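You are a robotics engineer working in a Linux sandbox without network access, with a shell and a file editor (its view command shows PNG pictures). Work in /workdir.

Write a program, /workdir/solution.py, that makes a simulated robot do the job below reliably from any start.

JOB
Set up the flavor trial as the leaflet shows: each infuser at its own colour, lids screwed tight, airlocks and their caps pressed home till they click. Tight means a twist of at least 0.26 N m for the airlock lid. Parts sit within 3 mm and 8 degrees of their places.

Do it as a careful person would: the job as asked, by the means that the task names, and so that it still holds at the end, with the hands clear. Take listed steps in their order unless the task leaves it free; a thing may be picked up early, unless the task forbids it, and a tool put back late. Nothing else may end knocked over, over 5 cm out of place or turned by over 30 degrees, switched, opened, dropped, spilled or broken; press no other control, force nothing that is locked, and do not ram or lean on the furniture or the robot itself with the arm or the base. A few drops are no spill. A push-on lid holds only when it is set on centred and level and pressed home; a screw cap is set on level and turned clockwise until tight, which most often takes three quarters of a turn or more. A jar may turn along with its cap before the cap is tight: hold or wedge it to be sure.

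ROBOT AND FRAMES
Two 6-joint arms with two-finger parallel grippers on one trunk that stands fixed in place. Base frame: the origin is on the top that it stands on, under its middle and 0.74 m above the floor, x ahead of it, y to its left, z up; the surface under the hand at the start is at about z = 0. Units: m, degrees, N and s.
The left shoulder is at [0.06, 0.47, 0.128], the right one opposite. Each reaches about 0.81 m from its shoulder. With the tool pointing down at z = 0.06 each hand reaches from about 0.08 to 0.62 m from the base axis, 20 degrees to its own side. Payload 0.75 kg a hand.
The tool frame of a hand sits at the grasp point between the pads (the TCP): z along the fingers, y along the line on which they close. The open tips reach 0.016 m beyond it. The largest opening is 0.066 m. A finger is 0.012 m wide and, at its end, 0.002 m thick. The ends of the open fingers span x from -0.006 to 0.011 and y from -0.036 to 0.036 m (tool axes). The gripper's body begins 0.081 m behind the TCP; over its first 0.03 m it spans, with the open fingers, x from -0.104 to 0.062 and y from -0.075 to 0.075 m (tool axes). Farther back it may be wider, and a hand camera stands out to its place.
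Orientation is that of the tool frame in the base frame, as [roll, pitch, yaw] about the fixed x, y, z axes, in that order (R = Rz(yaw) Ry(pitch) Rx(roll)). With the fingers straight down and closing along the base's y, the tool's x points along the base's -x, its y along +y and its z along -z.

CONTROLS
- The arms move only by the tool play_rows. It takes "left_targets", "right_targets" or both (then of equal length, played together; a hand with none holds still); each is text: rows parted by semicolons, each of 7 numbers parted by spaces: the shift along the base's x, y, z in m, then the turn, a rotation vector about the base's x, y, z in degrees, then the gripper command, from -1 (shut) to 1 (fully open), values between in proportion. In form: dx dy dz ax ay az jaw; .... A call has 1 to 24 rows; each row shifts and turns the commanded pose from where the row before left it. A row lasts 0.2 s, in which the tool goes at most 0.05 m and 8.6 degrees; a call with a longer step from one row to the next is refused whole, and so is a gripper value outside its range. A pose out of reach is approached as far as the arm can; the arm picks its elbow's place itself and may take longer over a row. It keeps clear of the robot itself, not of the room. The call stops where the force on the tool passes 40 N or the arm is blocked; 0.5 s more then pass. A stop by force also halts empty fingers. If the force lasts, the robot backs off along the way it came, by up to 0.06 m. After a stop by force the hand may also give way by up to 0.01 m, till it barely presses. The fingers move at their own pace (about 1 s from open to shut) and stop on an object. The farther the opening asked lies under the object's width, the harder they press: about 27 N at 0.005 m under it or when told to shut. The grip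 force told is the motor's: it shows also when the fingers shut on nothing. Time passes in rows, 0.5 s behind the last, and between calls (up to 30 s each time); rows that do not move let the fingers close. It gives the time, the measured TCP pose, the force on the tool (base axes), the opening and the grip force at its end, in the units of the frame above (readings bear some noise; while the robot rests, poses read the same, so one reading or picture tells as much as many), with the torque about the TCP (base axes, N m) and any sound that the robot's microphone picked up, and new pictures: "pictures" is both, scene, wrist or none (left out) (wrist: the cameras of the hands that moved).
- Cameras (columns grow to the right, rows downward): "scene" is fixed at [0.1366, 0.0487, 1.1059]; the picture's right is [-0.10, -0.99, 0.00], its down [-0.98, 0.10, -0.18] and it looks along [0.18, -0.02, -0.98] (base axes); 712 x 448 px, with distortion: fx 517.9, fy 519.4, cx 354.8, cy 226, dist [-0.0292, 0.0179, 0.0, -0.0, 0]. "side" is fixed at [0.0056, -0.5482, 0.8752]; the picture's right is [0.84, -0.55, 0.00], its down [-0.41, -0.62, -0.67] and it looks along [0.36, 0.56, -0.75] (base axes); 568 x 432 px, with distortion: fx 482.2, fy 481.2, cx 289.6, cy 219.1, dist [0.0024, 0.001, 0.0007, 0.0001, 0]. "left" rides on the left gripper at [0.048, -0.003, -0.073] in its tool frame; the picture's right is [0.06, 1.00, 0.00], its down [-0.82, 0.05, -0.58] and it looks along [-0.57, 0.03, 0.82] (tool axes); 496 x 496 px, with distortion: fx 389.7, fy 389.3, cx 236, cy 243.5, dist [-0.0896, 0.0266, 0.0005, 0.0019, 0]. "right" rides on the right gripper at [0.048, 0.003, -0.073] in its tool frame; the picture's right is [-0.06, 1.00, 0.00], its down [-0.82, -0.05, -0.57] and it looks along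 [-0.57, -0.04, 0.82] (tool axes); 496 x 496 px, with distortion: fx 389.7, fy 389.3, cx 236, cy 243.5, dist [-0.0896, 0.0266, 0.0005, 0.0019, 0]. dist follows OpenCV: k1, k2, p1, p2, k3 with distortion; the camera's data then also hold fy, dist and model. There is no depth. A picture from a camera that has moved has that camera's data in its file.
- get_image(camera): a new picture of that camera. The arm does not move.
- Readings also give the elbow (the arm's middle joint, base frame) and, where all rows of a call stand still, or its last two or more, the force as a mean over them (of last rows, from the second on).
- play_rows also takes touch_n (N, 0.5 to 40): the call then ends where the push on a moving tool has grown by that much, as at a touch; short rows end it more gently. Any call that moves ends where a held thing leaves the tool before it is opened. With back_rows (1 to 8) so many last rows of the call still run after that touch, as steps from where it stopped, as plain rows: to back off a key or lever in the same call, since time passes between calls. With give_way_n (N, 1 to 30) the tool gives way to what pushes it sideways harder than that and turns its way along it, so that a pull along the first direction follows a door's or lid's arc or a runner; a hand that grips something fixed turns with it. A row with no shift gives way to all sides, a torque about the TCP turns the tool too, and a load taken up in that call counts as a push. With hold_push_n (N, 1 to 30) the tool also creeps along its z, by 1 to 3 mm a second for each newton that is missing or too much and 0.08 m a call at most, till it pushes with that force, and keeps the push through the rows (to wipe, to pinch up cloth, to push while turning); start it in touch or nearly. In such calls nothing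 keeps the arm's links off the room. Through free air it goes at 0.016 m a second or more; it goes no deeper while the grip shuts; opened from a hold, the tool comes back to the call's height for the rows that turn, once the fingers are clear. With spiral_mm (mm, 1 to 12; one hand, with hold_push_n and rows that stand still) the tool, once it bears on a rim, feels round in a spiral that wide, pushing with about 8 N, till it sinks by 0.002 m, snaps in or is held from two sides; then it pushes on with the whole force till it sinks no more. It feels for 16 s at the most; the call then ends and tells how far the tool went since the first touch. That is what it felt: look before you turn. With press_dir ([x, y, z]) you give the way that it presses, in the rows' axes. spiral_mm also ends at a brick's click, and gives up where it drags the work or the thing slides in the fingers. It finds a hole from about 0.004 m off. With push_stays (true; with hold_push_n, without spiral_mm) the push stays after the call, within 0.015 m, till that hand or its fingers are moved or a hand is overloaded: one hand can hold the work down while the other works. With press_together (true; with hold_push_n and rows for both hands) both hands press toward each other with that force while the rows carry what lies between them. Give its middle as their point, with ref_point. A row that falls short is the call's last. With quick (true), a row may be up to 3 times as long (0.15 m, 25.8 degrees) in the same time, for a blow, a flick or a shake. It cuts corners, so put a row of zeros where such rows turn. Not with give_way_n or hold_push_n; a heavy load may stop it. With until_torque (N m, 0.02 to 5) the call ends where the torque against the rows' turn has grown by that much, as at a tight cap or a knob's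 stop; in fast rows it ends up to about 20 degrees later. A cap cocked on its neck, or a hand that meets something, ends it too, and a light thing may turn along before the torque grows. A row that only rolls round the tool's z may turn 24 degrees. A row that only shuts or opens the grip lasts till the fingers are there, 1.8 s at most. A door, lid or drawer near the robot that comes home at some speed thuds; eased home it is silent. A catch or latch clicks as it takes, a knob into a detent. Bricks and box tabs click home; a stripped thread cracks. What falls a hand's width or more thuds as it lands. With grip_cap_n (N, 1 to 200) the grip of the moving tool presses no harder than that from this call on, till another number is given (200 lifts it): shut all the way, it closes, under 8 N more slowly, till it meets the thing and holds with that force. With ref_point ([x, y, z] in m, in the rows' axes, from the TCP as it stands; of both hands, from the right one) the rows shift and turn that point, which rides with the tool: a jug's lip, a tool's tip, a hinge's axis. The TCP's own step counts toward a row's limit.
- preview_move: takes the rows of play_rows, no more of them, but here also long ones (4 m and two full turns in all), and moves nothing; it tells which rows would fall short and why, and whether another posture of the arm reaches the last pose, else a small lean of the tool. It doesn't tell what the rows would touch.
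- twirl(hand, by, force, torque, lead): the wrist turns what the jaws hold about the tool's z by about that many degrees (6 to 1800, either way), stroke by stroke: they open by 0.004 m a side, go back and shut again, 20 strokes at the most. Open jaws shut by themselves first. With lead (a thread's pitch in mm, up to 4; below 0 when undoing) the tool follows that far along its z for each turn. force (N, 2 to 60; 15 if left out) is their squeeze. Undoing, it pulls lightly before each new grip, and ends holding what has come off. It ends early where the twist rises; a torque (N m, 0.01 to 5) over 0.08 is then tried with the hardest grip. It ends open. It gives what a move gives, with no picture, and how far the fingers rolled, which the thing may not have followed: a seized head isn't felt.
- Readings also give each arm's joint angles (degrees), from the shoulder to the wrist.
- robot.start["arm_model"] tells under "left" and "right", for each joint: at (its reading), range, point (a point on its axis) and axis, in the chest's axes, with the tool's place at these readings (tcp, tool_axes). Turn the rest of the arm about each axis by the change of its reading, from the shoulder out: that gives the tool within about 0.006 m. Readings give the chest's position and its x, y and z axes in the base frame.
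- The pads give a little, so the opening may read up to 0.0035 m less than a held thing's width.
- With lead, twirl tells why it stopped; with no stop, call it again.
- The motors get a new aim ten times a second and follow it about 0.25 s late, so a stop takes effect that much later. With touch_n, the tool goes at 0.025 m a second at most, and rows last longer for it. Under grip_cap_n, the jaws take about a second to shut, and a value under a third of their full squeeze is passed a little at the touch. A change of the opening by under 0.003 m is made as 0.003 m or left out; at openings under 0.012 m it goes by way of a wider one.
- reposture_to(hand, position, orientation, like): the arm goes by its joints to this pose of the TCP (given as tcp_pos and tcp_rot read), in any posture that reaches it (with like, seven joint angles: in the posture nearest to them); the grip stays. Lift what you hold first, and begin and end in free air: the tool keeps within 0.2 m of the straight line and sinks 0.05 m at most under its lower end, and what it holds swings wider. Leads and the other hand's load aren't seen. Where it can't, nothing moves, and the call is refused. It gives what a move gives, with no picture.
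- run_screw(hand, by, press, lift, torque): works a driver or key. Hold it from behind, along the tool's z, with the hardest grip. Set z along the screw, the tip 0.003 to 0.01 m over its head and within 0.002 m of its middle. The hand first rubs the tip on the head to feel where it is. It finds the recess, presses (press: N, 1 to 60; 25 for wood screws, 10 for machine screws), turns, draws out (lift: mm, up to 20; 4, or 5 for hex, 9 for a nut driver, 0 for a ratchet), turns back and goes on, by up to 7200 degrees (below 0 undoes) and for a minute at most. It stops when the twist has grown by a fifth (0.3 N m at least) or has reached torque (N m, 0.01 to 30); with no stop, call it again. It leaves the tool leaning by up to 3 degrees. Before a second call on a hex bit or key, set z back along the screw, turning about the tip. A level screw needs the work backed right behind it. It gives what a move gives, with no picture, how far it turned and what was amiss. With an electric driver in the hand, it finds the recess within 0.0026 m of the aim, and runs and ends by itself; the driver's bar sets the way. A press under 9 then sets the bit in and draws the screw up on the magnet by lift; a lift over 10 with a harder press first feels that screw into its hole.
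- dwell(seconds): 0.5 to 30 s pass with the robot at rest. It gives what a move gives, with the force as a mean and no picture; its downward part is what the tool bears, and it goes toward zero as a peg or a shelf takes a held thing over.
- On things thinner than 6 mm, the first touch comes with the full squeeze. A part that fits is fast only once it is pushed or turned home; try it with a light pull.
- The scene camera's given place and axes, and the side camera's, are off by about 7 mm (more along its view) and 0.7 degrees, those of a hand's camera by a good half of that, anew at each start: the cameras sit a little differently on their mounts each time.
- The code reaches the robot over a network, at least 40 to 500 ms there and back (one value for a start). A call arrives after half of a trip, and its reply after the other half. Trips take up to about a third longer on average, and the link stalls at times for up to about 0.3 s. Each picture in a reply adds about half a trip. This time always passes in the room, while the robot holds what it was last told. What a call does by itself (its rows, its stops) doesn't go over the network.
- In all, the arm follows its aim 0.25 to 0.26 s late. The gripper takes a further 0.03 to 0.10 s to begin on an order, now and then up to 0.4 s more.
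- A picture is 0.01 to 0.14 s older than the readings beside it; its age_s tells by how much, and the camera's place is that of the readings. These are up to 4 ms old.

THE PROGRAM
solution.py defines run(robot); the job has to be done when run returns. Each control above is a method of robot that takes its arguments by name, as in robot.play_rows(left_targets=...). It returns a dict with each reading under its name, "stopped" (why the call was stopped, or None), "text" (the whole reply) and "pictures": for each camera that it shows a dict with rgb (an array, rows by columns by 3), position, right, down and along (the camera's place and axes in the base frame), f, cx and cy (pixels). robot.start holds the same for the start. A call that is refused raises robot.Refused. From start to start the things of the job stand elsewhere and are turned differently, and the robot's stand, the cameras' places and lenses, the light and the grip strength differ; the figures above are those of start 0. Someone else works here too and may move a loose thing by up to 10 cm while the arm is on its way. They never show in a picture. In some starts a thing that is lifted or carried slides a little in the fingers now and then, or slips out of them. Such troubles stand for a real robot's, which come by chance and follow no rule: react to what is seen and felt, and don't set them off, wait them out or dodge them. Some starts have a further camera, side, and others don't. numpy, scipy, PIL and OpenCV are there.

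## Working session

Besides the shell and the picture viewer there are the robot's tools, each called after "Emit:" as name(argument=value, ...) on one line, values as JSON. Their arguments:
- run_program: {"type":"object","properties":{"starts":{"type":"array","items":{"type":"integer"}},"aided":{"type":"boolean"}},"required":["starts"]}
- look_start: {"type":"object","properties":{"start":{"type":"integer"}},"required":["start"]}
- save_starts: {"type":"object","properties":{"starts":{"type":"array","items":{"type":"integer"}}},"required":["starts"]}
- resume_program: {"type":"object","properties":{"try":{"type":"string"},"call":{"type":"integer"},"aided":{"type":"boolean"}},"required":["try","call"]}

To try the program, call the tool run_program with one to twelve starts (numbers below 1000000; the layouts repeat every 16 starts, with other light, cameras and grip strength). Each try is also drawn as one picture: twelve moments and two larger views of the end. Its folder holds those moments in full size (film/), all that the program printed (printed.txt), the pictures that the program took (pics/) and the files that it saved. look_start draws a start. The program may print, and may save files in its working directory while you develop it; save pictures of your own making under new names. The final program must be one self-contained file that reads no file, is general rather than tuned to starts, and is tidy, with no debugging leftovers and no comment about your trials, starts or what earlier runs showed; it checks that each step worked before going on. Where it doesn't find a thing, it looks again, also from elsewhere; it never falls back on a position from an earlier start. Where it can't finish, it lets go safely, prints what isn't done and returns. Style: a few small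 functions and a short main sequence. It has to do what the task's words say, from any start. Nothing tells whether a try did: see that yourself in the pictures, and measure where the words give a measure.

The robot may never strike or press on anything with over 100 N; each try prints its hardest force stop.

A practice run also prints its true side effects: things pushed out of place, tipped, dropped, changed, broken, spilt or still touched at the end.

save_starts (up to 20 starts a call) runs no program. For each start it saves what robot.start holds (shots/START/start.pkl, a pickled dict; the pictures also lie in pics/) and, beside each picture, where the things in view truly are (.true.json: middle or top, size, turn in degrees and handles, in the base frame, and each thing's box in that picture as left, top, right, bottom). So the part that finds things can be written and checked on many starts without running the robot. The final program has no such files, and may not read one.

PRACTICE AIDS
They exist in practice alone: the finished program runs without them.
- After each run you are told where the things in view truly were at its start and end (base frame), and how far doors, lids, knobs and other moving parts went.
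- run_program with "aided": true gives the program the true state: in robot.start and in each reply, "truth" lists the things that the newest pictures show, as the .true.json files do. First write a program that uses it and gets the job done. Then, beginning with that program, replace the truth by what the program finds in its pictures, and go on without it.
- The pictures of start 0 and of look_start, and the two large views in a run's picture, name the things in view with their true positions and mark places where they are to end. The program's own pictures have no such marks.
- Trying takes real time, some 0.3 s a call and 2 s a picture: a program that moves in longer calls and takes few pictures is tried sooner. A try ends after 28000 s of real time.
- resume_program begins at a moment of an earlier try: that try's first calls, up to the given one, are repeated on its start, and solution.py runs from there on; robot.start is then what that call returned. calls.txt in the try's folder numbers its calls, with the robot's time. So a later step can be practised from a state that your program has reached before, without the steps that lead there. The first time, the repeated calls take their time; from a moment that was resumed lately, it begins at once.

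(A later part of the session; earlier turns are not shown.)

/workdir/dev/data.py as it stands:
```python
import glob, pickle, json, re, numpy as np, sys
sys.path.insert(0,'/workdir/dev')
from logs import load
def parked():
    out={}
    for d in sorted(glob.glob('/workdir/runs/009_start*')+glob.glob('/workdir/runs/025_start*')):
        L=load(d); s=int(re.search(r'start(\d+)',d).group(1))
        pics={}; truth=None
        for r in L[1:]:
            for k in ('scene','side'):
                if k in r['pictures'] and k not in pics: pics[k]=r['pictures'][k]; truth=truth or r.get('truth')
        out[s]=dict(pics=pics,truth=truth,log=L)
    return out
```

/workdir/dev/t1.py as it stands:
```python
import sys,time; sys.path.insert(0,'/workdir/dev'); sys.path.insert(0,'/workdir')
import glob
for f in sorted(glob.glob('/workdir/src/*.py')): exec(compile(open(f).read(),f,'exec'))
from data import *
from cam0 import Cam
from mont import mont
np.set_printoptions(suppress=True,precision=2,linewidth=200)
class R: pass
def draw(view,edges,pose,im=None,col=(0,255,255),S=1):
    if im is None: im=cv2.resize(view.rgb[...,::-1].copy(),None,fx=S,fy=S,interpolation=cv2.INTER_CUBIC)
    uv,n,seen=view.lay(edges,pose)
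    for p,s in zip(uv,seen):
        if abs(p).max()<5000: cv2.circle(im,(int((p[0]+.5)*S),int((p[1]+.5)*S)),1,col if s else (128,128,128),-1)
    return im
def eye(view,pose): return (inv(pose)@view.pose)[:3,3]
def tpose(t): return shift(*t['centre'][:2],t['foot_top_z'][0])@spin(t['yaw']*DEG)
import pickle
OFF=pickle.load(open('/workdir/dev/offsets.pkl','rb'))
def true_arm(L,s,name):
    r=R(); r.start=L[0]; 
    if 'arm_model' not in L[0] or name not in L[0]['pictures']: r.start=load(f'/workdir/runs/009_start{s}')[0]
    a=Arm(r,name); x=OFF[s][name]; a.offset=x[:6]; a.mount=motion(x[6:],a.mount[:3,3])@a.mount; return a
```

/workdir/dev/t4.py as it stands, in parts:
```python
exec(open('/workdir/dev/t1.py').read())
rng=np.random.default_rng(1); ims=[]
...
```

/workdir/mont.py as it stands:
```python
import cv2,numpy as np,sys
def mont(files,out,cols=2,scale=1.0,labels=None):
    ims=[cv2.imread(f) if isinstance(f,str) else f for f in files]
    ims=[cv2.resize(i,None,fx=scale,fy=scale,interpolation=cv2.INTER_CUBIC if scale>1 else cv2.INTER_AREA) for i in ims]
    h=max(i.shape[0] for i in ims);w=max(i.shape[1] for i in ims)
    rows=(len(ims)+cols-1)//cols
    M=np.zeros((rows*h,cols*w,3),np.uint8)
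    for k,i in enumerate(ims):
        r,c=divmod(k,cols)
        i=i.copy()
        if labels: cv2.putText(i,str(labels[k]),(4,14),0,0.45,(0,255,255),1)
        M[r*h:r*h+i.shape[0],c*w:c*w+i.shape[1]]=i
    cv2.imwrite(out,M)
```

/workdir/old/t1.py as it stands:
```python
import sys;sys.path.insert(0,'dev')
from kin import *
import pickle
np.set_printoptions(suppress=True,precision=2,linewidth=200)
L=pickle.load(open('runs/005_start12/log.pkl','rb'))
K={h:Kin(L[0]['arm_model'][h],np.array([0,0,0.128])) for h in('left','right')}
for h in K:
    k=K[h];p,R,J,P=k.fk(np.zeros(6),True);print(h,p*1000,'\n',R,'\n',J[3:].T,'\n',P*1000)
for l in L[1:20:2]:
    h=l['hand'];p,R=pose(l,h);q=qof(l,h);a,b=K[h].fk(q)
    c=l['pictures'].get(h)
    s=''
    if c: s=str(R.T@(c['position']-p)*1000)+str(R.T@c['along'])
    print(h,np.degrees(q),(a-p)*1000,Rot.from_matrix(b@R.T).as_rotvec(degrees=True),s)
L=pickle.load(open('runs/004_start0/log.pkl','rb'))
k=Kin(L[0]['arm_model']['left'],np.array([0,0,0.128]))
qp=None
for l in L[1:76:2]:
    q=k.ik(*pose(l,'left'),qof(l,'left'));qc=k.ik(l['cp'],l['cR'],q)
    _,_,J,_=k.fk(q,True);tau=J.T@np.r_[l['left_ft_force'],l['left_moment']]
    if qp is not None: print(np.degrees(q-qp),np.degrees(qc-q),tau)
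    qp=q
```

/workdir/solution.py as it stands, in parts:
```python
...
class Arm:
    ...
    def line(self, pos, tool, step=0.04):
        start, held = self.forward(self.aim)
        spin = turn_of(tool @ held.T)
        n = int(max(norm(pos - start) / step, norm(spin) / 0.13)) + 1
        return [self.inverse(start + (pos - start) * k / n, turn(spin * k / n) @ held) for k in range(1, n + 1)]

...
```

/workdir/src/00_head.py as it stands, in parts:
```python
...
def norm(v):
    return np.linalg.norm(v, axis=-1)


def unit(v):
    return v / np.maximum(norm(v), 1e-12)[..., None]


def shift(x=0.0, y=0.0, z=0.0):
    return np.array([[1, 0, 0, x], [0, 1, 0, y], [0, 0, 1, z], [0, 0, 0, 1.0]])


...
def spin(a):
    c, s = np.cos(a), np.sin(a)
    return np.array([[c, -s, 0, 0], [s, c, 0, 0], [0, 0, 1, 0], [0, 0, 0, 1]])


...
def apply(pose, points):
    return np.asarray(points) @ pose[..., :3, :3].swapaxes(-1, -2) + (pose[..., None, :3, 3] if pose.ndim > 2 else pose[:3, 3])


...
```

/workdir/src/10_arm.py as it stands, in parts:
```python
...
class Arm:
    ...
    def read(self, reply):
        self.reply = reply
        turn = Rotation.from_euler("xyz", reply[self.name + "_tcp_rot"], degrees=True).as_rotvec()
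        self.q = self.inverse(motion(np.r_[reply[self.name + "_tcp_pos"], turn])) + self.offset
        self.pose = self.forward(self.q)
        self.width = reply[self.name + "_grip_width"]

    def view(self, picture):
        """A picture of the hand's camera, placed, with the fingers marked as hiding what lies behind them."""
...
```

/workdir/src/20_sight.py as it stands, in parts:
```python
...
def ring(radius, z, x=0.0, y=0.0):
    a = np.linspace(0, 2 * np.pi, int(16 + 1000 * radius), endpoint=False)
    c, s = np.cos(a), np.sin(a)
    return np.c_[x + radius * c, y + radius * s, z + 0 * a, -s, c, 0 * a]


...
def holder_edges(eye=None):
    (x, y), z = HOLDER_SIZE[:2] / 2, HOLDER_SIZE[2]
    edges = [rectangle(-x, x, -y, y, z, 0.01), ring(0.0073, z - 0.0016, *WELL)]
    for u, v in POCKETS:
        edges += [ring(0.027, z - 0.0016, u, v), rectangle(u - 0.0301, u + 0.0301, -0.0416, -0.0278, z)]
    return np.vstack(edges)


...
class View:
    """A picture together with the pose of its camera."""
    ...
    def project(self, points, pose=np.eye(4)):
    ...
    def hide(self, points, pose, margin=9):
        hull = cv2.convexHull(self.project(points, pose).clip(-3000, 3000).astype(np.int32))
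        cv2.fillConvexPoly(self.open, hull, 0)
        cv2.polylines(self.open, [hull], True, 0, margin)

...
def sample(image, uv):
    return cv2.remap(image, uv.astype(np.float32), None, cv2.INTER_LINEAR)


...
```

```bash
cd /workdir; cat > src/30_survey.py <<'EOF'
# ---------------------------------------------------------------- finding things on the table

CELL = 0.002
TABLE = np.stack(np.meshgrid(np.arange(-0.04, 0.72, CELL), np.arange(-0.56, 0.56, CELL), [0.0], indexing="ij"), -1)[:, :, 0]
HUES = {"red": (0.35, -0.19, -0.03), "purple": (0.1, -0.6, -0.2), "yellow": (0, 0.45, -0.08), "green": (-0.55, 0.15, -0.15),
        "blue": (-0.45, -0.45, 0), "white": (-0.2, -0.28, 0.06), "brown": (0.04, -0.07, -0.2)}


def colour_of(rgb):
    """Red over green, green over blue and brightness, as logarithms: differences of these ignore exposure and cast."""
    r, g, b = np.moveaxis(np.log(np.float32(rgb) + 8), -1, 0)
    return np.stack([r - g, g - b, 0.35 * (r + g + b) / 3], -1)


def likeness(tint, hue):
    """How much (0 to 1) a difference from the colour of the table is that of the named hue."""
    return ((unit(tint) @ unit(np.array(HUES[hue])) - 0.75) / 0.15).clip(0, 1) * (norm(tint) / 0.08 - 1).clip(0, 1)


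def from_above(view, z):
    """The picture laid flat on the level z: its difference from the bare table, and where it shows that level."""
    uv = view.project(TABLE, shift(z=z))
    rgb, seen = sample(view.rgb, uv), sample(view.open, uv) > 0
    rgb[~seen] = np.median(rgb[seen], 0) if seen.any() else 0
    return colour_of(rgb) - colour_of(cv2.medianBlur(rgb, 81)), seen


def signs_of(look, tint):
    if look == "dark line":
        return (cv2.morphologyEx(tint[..., 2], cv2.MORPH_BLACKHAT, np.ones((5, 5))) / 0.1 - 0.3).clip(0, 1)
    if look == "edge":
        return (norm(cv2.morphologyEx(tint, cv2.MORPH_GRADIENT, np.ones((2, 2)))) / 0.06 - 0.4).clip(0, 1)
    return likeness(tint, look)


def best_matches(signs, inside, turns, count, apart):
    """The best places for a flat shape, filled with signs and free of them round about: (score, pose) pairs."""
    n = int(0.2 / CELL)
    grid = CELL * np.stack(np.meshgrid(np.arange(-n, n + 1), np.arange(-n, n + 1), [0], indexing="ij"), -1)[:, :, 0]
    cut = n - int(norm(grid[inside(grid[..., 0], grid[..., 1])]).max() / CELL) - 5
    scores = []
    for a in turns:
        x, y, _ = np.moveaxis(apply(spin(-a), grid[cut:-cut, cut:-cut]), -1, 0)
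        shape = inside(x, y).astype(np.float32)
        rim = cv2.dilate(shape, np.ones((9, 9))) - cv2.dilate(shape, np.ones((3, 3)))
        scores.append(cv2.filter2D(np.float32(signs), -1, shape / shape.sum() - rim / rim.sum(), borderType=cv2.BORDER_CONSTANT))
    score, which, found = np.max(scores, 0), np.argmax(scores, 0), []
    for _ in range(count):
        at = np.unravel_index(score.argmax(), score.shape)
        found.append((score[at], shift(*TABLE[at]) @ spin(turns[which[at]])))
        score[norm(TABLE - TABLE[at]) < apart] = -1
    return found


def band(inner, outer):
    return lambda x, y: (np.hypot(x, y) >= inner) & (np.hypot(x, y) < outer)


def lying_body(x, y):
    return (abs(x) < 0.039) & (abs(y) < np.where(x > -0.016, 0.018, 0.005))


def rack_top(x, y):
    return (abs(x) < RACK_SIZE[0] / 2) & (abs(y) < RACK_SIZE[1] / 2)


def holder_lines(x, y):
    from scipy.spatial import cKDTree
    return cKDTree(holder_edges()[:, :2]).query(np.stack([x, y], -1))[0] < 0.0035


EOF
cat > dev/t5.py <<'EOF'
exec(open('/workdir/dev/t1.py').read())
D=parked(); ims=[]
K=[('holder','edge',.034,holder_lines,np.arange(0,360,4)*DEG,2,.05),('rack','brown',.02,rack_top,np.arange(0,180,5)*DEG,2,.1),
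('lid','white',.015,band(.011,.028),[0],4,.04),('cap','red',.009,band(0,.021),[0],4,.035),('ginger','yellow',.035,band(0,.023),[0],2,.04),('berry','purple',.035,band(0,.023),[0],2,.04),('mint','green',.035,band(0,.023),[0],2,.04),
('body','white',.018,lying_body,np.arange(0,360,10)*DEG,4,.032),('bell','blue',.022,band(0,.0115),[0],4,.02),('jar','dark line',.095,band(.021,.0255),[0],4,.04)]
cam=sys.argv[1]
for s in sorted(D):
    v=View(D[s]['pics'][cam]); t0=time.time(); im=np.ascontiguousarray(sample(v.rgb,v.project(TABLE,shift(z=.02)))[::-1,::-1,::-1]); line=[]
    for name,look,z,shape,turns,n,apart in K:
        tint,seen=from_above(v,z); F=best_matches(signs_of(look,tint)*seen,shape,turns,n,apart)
        T=[t for t in D[s]['truth'] if name in t['name']]
        err=[min(norm(p[:2,3]-t['centre'][:2]) for _,p in F[:-1]) for t in T]
        line.append('%s %.2f|%.2f%s'%(name[:3],F[-2][0],F[-1][0],' e%.0f'%(max(err)*1000) if err else ''))
        for sc,p in F[:-1]:
            j=lambda q:(int((TABLE[-1,-1,1]-q[1])/CELL),int((TABLE[-1,-1,0]-q[0])/CELL))
            cv2.putText(im,name[:3],j(p[:3,3]),0,.4,(255,0,0),1)
            if len(turns)>1: cv2.line(im,j(p[:3,3]),j(apply(p,[-.04,0,0])),(0,0,255))
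            if name=='holder': h=p
            if name=='holder': v.hide([(x*.165,y*.042,z) for x in(-1,1) for y in(-1,1) for z in(0,.034)],p,3)
            elif name=='rack': v.hide([(x*.112,y*.018,z) for x in(-1,1) for y in(-1,1) for z in(0,.02)],p,1)
            elif name=='body': v.hide([(x,y,.018) for x,y in[(.039,.018),(.039,-.018),(-.016,.018),(-.016,-.018),(-.039,0)]],p,2)
            elif name!='jar': v.hide(np.vstack([ring(.028 if name=='lid' else .011 if name=='bell' else .023,zz)[:,:3] for zz in(0,z*1.3)]),p,2)
    print(s,'  '.join(line),'t%.1f'%(time.time()-t0)); ims.append(im[20:,:])
mont(ims,'v/a.png',cols=4,scale=.9)
EOF
python3 dev/t5.py scene
```

```text
16 hol 0.52|0.37 e6  rac 0.34|0.20  lid 0.95|0.47 e4  cap 0.97|0.36 e5  gin 0.57|0.47 e23  ber 0.63|0.52 e15  min 0.76|0.36 e10  bod 0.81|0.67 e6  bel 0.75|0.67 e4  jar 0.75|0.29 e204 t3.4
17 hol 0.63|0.43 e9  rac 0.21|0.20  lid 0.97|0.55 e11  cap 0.48|0.37 e9  gin 0.50|0.50 e6  ber 0.71|0.67 e6  min 0.87|0.19 e4  bod 0.83|0.72 e9  bel 0.87|0.77 e12  jar 0.69|0.33 e259 t3.3
18 hol 0.53|0.36 e6  rac 0.29|0.18  lid 0.94|0.54 e5  cap 0.99|0.39 e4  gin 0.61|0.52 e25  ber 0.60|0.52 e9  min 0.72|0.35 e8  bod 0.85|0.72 e2  bel 0.74|0.69 e4  jar 0.50|0.25 e222 t3.3
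19 hol 0.67|0.44 e15  rac 0.22|0.17  lid 0.96|0.52 e15  cap 0.69|0.48 e15  gin 0.55|0.44 e40  ber 0.63|0.58 e11  min 0.78|0.38 e11  bod 0.82|0.67 e14  bel 0.75|0.67 e17  jar 0.71|0.31 e196 t3.2
20 hol 0.61|0.39 e10  rac 0.19|0.18  lid 0.97|0.57 e13  cap 0.96|0.37 e10  gin 0.51|0.45 e32  ber 0.63|0.43 e7  min 0.74|0.32 e2  bod 0.89|0.68 e8  bel 0.98|0.66 e15  jar 0.74|0.27 e247 t3.2
21 hol 0.49|0.31 e6  rac 0.26|0.26  lid 0.93|0.56 e2  cap 0.86|0.46 e3  gin 0.63|0.52 e27  ber 0.64|0.63 e850  min 0.70|0.46 e5  bod 0.78|0.66 e5  bel 0.72|0.68 e264  jar 0.75|0.42 e253 t2.8
22 hol 0.57|0.37 e10  rac 0.26|0.26  lid 0.90|0.50 e17  cap 0.39|0.28 e9  gin 0.55|0.45 e254  ber 0.67|0.55 e4  min 0.83|0.40 e8  bod 0.79|0.68 e16  bel 0.74|0.72 e25  jar 0.69|0.36 e233 t2.7
23 hol 0.55|0.38 e13  rac 0.31|0.18  lid 0.96|0.54 e14  cap 0.96|0.36 e11  gin 0.60|0.52 e22  ber 0.67|0.45 e15  min 0.79|0.29 e13  bod 0.78|0.64 e13  bel 0.87|0.72 e14  jar 0.71|0.31 e206 t2.6
24 hol 0.62|0.41 e4  rac 0.16|0.13  lid 0.96|0.53 e6  cap 0.97|0.40 e4  gin 0.65|0.54 e21  ber 0.65|0.52 e13  min 0.75|0.31 e13  bod 0.72|0.65 e5  bel 0.68|0.65 e8  jar 0.72|0.28 e338 t2.6
25 hol 0.52|0.37 e8  rac 0.28|0.21  lid 0.86|0.51 e8  cap 0.96|0.41 e14  gin 0.68|0.58 e9  ber 0.58|0.53 e26  min 0.66|0.26 e21  bod 0.84|0.64 e17  bel 0.72|0.72 e13  jar 0.61|0.32 e265 t3.0
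26 hol 0.58|0.37 e14  rac 0.33|0.18  lid 0.97|0.53 e14  cap 0.97|0.40 e15  gin 0.57|0.47 e4  ber 0.63|0.58 e360  min 0.70|0.34 e27  bod 0.78|0.70 e16  bel 0.87|0.67 e15  jar 0.75|0.31 e277 t3.1
27 hol 0.52|0.34 e11  rac 0.26|0.26  lid 0.97|0.53 e8  cap 0.40|0.33 e6  gin 0.53|0.45 e233  ber 0.71|0.47 e5  min 0.91|0.50 e6  bod 0.86|0.75 e12  bel 0.79|0.73 e6  jar 0.63|0.30 e124 t3.1
28 hol 0.54|0.36 e8  rac 0.21|0.20  lid 0.86|0.55 e9  cap 0.97|0.44 e7  gin 0.54|0.44 e349  ber 0.57|0.54 e13  min 0.63|0.44 e17  bod 0.89|0.75 e11  bel 0.88|0.63 e11  jar 0.44|0.28 e255 t2.7
29 hol 0.53|0.35 e3  rac 0.26|0.24  lid 0.94|0.55 e6  cap 0.67|0.62 e4  gin 0.45|0.39 e342  ber 0.68|0.63 e4  min 0.87|0.21 e5  bod 0.77|0.69 e7  bel 0.79|0.71 e11  jar 0.55|0.29 e146 t2.7
30 hol 0.61|0.37 e16  rac 0.29|0.19  lid 0.94|0.50 e15  cap 0.96|0.40 e18  gin 0.58|0.43 e26  ber 0.57|0.52 e27  min 0.61|0.41 e26  bod 0.81|0.68 e17  bel 0.79|0.64 e13  jar 0.69|0.28 e238 t2.8
31 hol 0.65|0.41 e13  rac 0.24|0.24  lid 0.97|0.54 e12  cap 0.94|0.40 e11  gin 0.54|0.45 e246  ber 0.75|0.47 e12  min 0.89|0.43 e11  bod 0.90|0.74 e15  bel 0.90|0.76 e13  jar 0.64|0.31 e232 t2.8
```

```bash
cd /workdir; cat > dev/t6.py <<'EOF'
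exec(open('/workdir/dev/t1.py').read())
D=parked(); ims=[]
for s in (17,21,22,29):
    v=View(D[s]['pics']['scene']); tint,seen=from_above(v,.02)
    f=lambda a:np.ascontiguousarray(a[::-1,::-1])
    ims.append(f(sample(v.rgb,v.project(TABLE,shift(z=.02)))[...,::-1]))
    for k in range(3): ims.append(f(cv2.applyColorMap((tint[...,k]*320*(1+(k==2))+128).clip(0,255).astype(np.uint8),cv2.COLORMAP_TURBO)))
mont(ims,'v/a.png',cols=4,scale=.9)
EOF
python3 dev/t6.py
```

```text
(no output)
```

View /workdir/v/a.png

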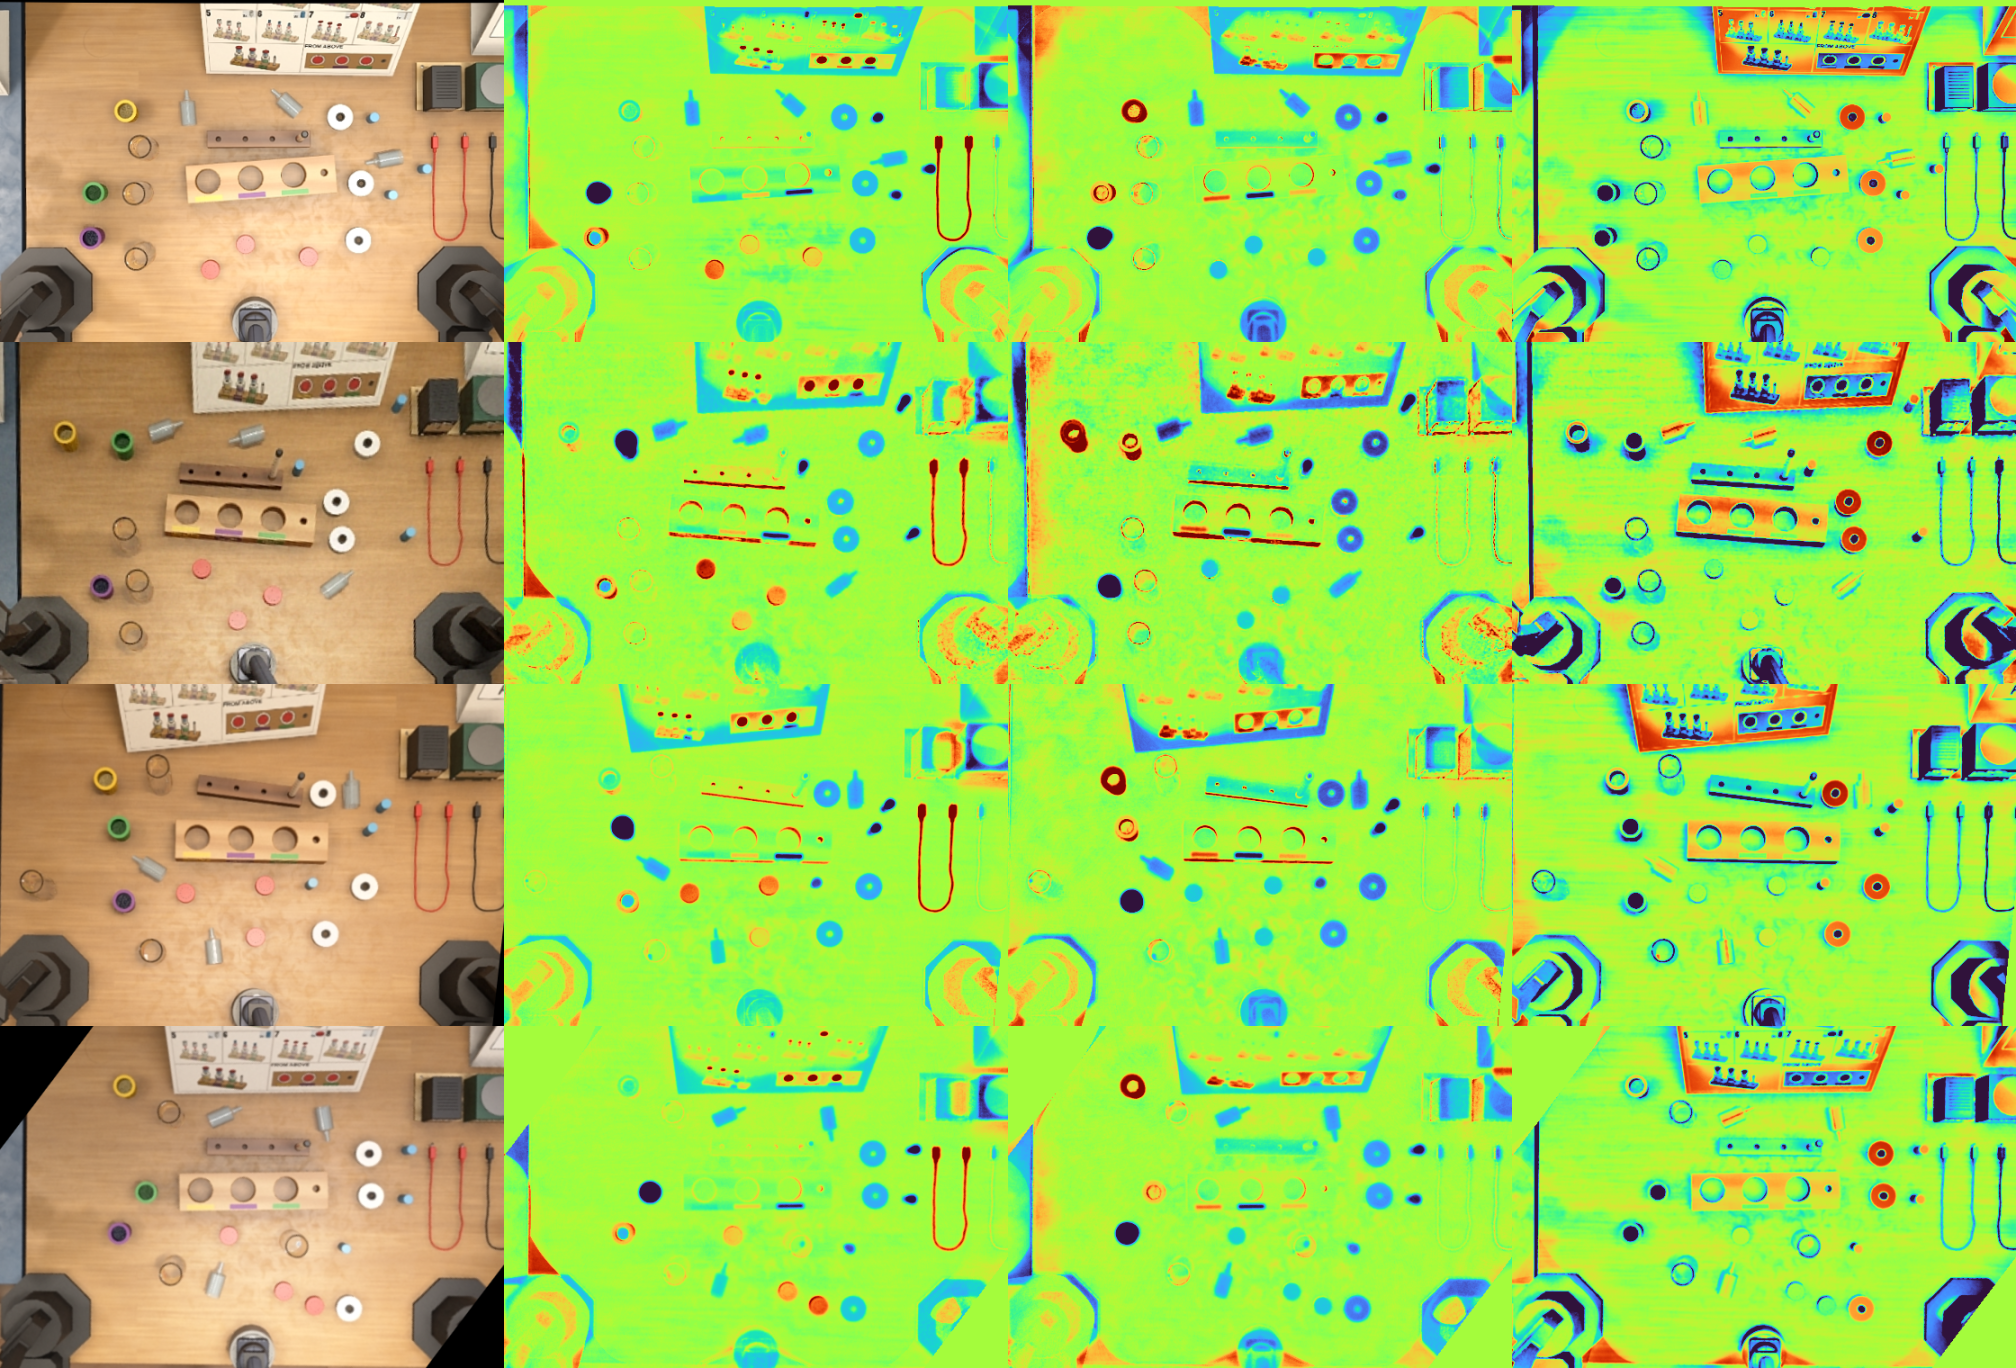

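```bash
cd /workdir; python3 - <<'EOF'
s=open('src/30_survey.py').read()
a=s.index('HUES =');b=s.index('def colour_of')
s=s[:a]+'''HUES = {"red": (0.24, -0.19, -0.02), "purple": (0.05, -0.6, -0.2), "yellow": (0, 0.35, -0.04), "green": (-0.5, 0.12, -0.15),
        "blue": (-0.35, -0.35, 0), "white": (-0.17, -0.24, 0.05), "brown": (0, -0.1, -0.13)}


'''+s[b:]
a=s.index('def likeness');b=s.index('def signs_of')
s=s[:a]+'''def likeness(tint, hue):
    """How much (0 to 1) a difference from the colour of the table is that of the named hue."""
    hue = np.array(HUES[hue])
    return ((unit(tint) @ unit(hue) - 0.75) / 0.15).clip(0, 1) * ((norm(tint) / norm(hue) - 0.3) / 0.25).clip(0, 1)


def from_above(view, z):
    """The picture laid flat on the level z: its difference from the bare table, and where it shows that level."""
    uv = view.project(TABLE, shift(z=z))
    colour, seen = colour_of(sample(view.rgb, uv)), sample(view.open, uv) > 0
    middle = seen & (norm(TABLE - [0.3, 0, 0]) < 0.4)
    wood = np.median(colour[middle], 0) if middle.any() else 0
    for tolerance in (0.16, 0.08):
        bare = np.float32(seen & (norm((colour - wood) * [1, 1, 0.6]) < tolerance))[..., None] + np.float32(1e-4) * np.ones(3, np.float32)
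        wood = cv2.blur(bare * np.where(bare > 0.5, colour, wood), (61, 61)) / cv2.blur(bare, (61, 61))
    return (colour - wood) * seen[..., None], seen


def clutter_in(tint):
    """Where things larger than any part stand: the leaflet, the robot's own feet, other people's gear."""
    foreign = cv2.morphologyEx(np.uint8(norm(tint) > 0.14), cv2.MORPH_CLOSE, np.ones((3, 3)))
    cv2.drawContours(foreign, cv2.findContours(foreign, cv2.RETR_EXTERNAL, cv2.CHAIN_APPROX_SIMPLE)[0], -1, 1, -1)
    return cv2.morphologyEx(foreign, cv2.MORPH_OPEN, np.ones((33, 33)))


'''+s[b:]
open('src/30_survey.py','w').write(s)
s=open('dev/t5.py').read()
s=s.replace("tint,seen=from_above(v,z); F=best_matches(signs_of(look,tint)*seen,","tint,seen=from_above(v,z); cl=clutter_in(tint); F=best_matches(signs_of(look,tint)*seen*(1-cl)-cl*0.5,")
s=s.replace("if name in t['name']]","if name in t['name'] and (name=='holder')==('holder' in t['name'])]")
s=s.replace("        for sc,p in F[:-1]:","        if name=='lid': im[cl[::-1,::-1]>0]//=2\n        for sc,p in F[:-1]:")
open('dev/t5.py','w').write(s)
EOF
python3 dev/t5.py scene
```

```text
16 hol 0.52|0.37 e6  rac 0.52|0.29  lid 0.94|0.48 e4  cap 0.96|0.53 e5  gin 0.57|0.34 e23  ber 0.78|0.24 e10  min 0.83|0.24 e8  bod 0.80|0.67 e6  bel 0.79|0.77 e393  jar 0.75|0.29 e4 t3.0
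17 hol 0.63|0.43 e9  rac 0.28|0.27  lid 0.98|0.46 e9  cap 0.90|0.30 e9  gin 0.52|0.23 e6  ber 0.88|0.23 e7  min 0.95|0.23 e6  bod 0.83|0.60 e9  bel 0.90|0.89 e11  jar 0.69|0.30 e10 t3.0
18 hol 0.53|0.37 e6  rac 0.58|0.31  lid 0.95|0.54 e5  cap 0.97|0.34 e5  gin 0.62|0.36 e25  ber 0.76|0.25 e6  min 0.81|0.25 e6  bod 0.85|0.70 e2  bel 0.82|0.80 e279  jar 0.50|0.23 e4 t3.1
19 hol 0.67|0.44 e15  rac 0.57|0.30  lid 0.96|0.46 e15  cap 0.96|0.36 e14  gin 0.55|0.29 e40  ber 0.80|0.24 e12  min 0.88|0.24 e11  bod 0.84|0.63 e14  bel 0.83|0.56 e15  jar 0.71|0.31 e16 t3.4
20 hol 0.62|0.39 e10  rac 0.43|0.26  lid 0.97|0.57 e13  cap 0.97|0.30 e7  gin 0.51|0.29 e30  ber 0.83|0.25 e6  min 0.84|0.25 e4  bod 0.89|0.87 e8  bel 0.89|0.61 e14  jar 0.74|0.25 e11 t3.5
21 hol 0.49|0.31 e8  rac 0.43|0.25  lid 0.92|0.56 e2  cap 0.94|0.35 e1  gin 0.63|0.32 e27  ber 0.88|0.25 e3  min 0.79|0.25 e5  bod 0.78|0.68 e5  bel 0.80|0.69 e10  jar 0.75|0.32 e5 t3.3
22 hol 0.58|0.37 e10  rac 0.50|0.33  lid 0.91|0.47 e17  cap 0.73|0.34 e9  gin 0.43|0.25 e26  ber 0.92|0.23 e4  min 0.90|0.23 e8  bod 0.79|0.66 e16  bel 0.80|0.68 e23  jar 0.70|0.32 e10 t3.4
23 hol 0.56|0.38 e13  rac 0.52|0.29  lid 0.96|0.50 e14  cap 0.93|0.38 e11  gin 0.60|0.39 e22  ber 0.80|0.23 e13  min 0.86|0.23 e13  bod 0.80|0.79 e13  bel 0.94|0.70 e15  jar 0.71|0.25 e12 t3.5
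24 hol 0.62|0.41 e4  rac 0.53|0.28  lid 0.97|0.51 e6  cap 0.97|0.34 e6  gin 0.65|0.42 e21  ber 0.82|0.24 e11  min 0.85|0.24 e11  bod 0.71|0.65 e5  bel 0.90|0.73 e252  jar 0.72|0.25 e6 t3.4
25 hol 0.53|0.37 e8  rac 0.42|0.29  lid 0.85|0.52 e8  cap 0.97|0.42 e14  gin 0.67|0.44 e9  ber 0.72|0.33 e23  min 0.77|0.24 e19  bod 0.86|0.63 e17  bel 0.82|0.81 e144  jar 0.62|0.23 e13 t3.4
26 hol 0.59|0.37 e14  rac 0.53|0.28  lid 0.95|0.49 e13  cap 0.95|0.33 e17  gin 0.57|0.31 e4  ber 0.76|0.22 e23  min 0.77|0.22 e27  bod 0.84|0.78 e16  bel 0.87|0.64 e14  jar 0.75|0.30 e17 t3.4
27 hol 0.52|0.34 e11  rac 0.57|0.30  lid 0.97|0.54 e9  cap 0.78|0.36 e6  gin 0.46|0.27 e35  ber 0.92|0.23 e5  min 0.99|0.23 e6  bod 0.86|0.71 e12  bel 0.86|0.43 e7  jar 0.63|0.30 e11 t3.2
28 hol 0.53|0.36 e8  rac 0.48|0.32  lid 0.86|0.55 e9  cap 0.98|0.36 e7  gin 0.44|0.26 e19  ber 0.74|0.24 e12  min 0.75|0.24 e14  bod 0.90|0.66 e11  bel 0.96|0.55 e11  jar 0.32|0.23 e7 t3.3
29 hol 0.52|0.35 e3  rac 0.31|0.31  lid 0.95|0.46 e6  cap 0.95|0.36 e4  gin 0.43|0.23 e7  ber 0.93|0.41 e4  min 0.99|0.23 e5  bod 0.77|0.73 e7  bel 0.86|0.72 e10  jar 0.55|0.29 e9 t3.4
30 hol 0.61|0.37 e16  rac 0.40|0.27  lid 0.94|0.58 e15  cap 0.94|0.47 e18  gin 0.57|0.32 e28  ber 0.73|0.25 e23  min 0.70|0.31 e25  bod 0.84|0.81 e158  bel 0.88|0.62 e14  jar 0.55|0.23 e20 t3.5
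31 hol 0.65|0.41 e13  rac 0.62|0.31  lid 0.97|0.54 e12  cap 0.96|0.33 e11  gin 0.44|0.27 e41  ber 0.95|0.24 e12  min 0.97|0.24 e13  bod 0.90|0.73 e15  bel 0.98|0.34 e12  jar 0.64|0.31 e22 t3.4
```

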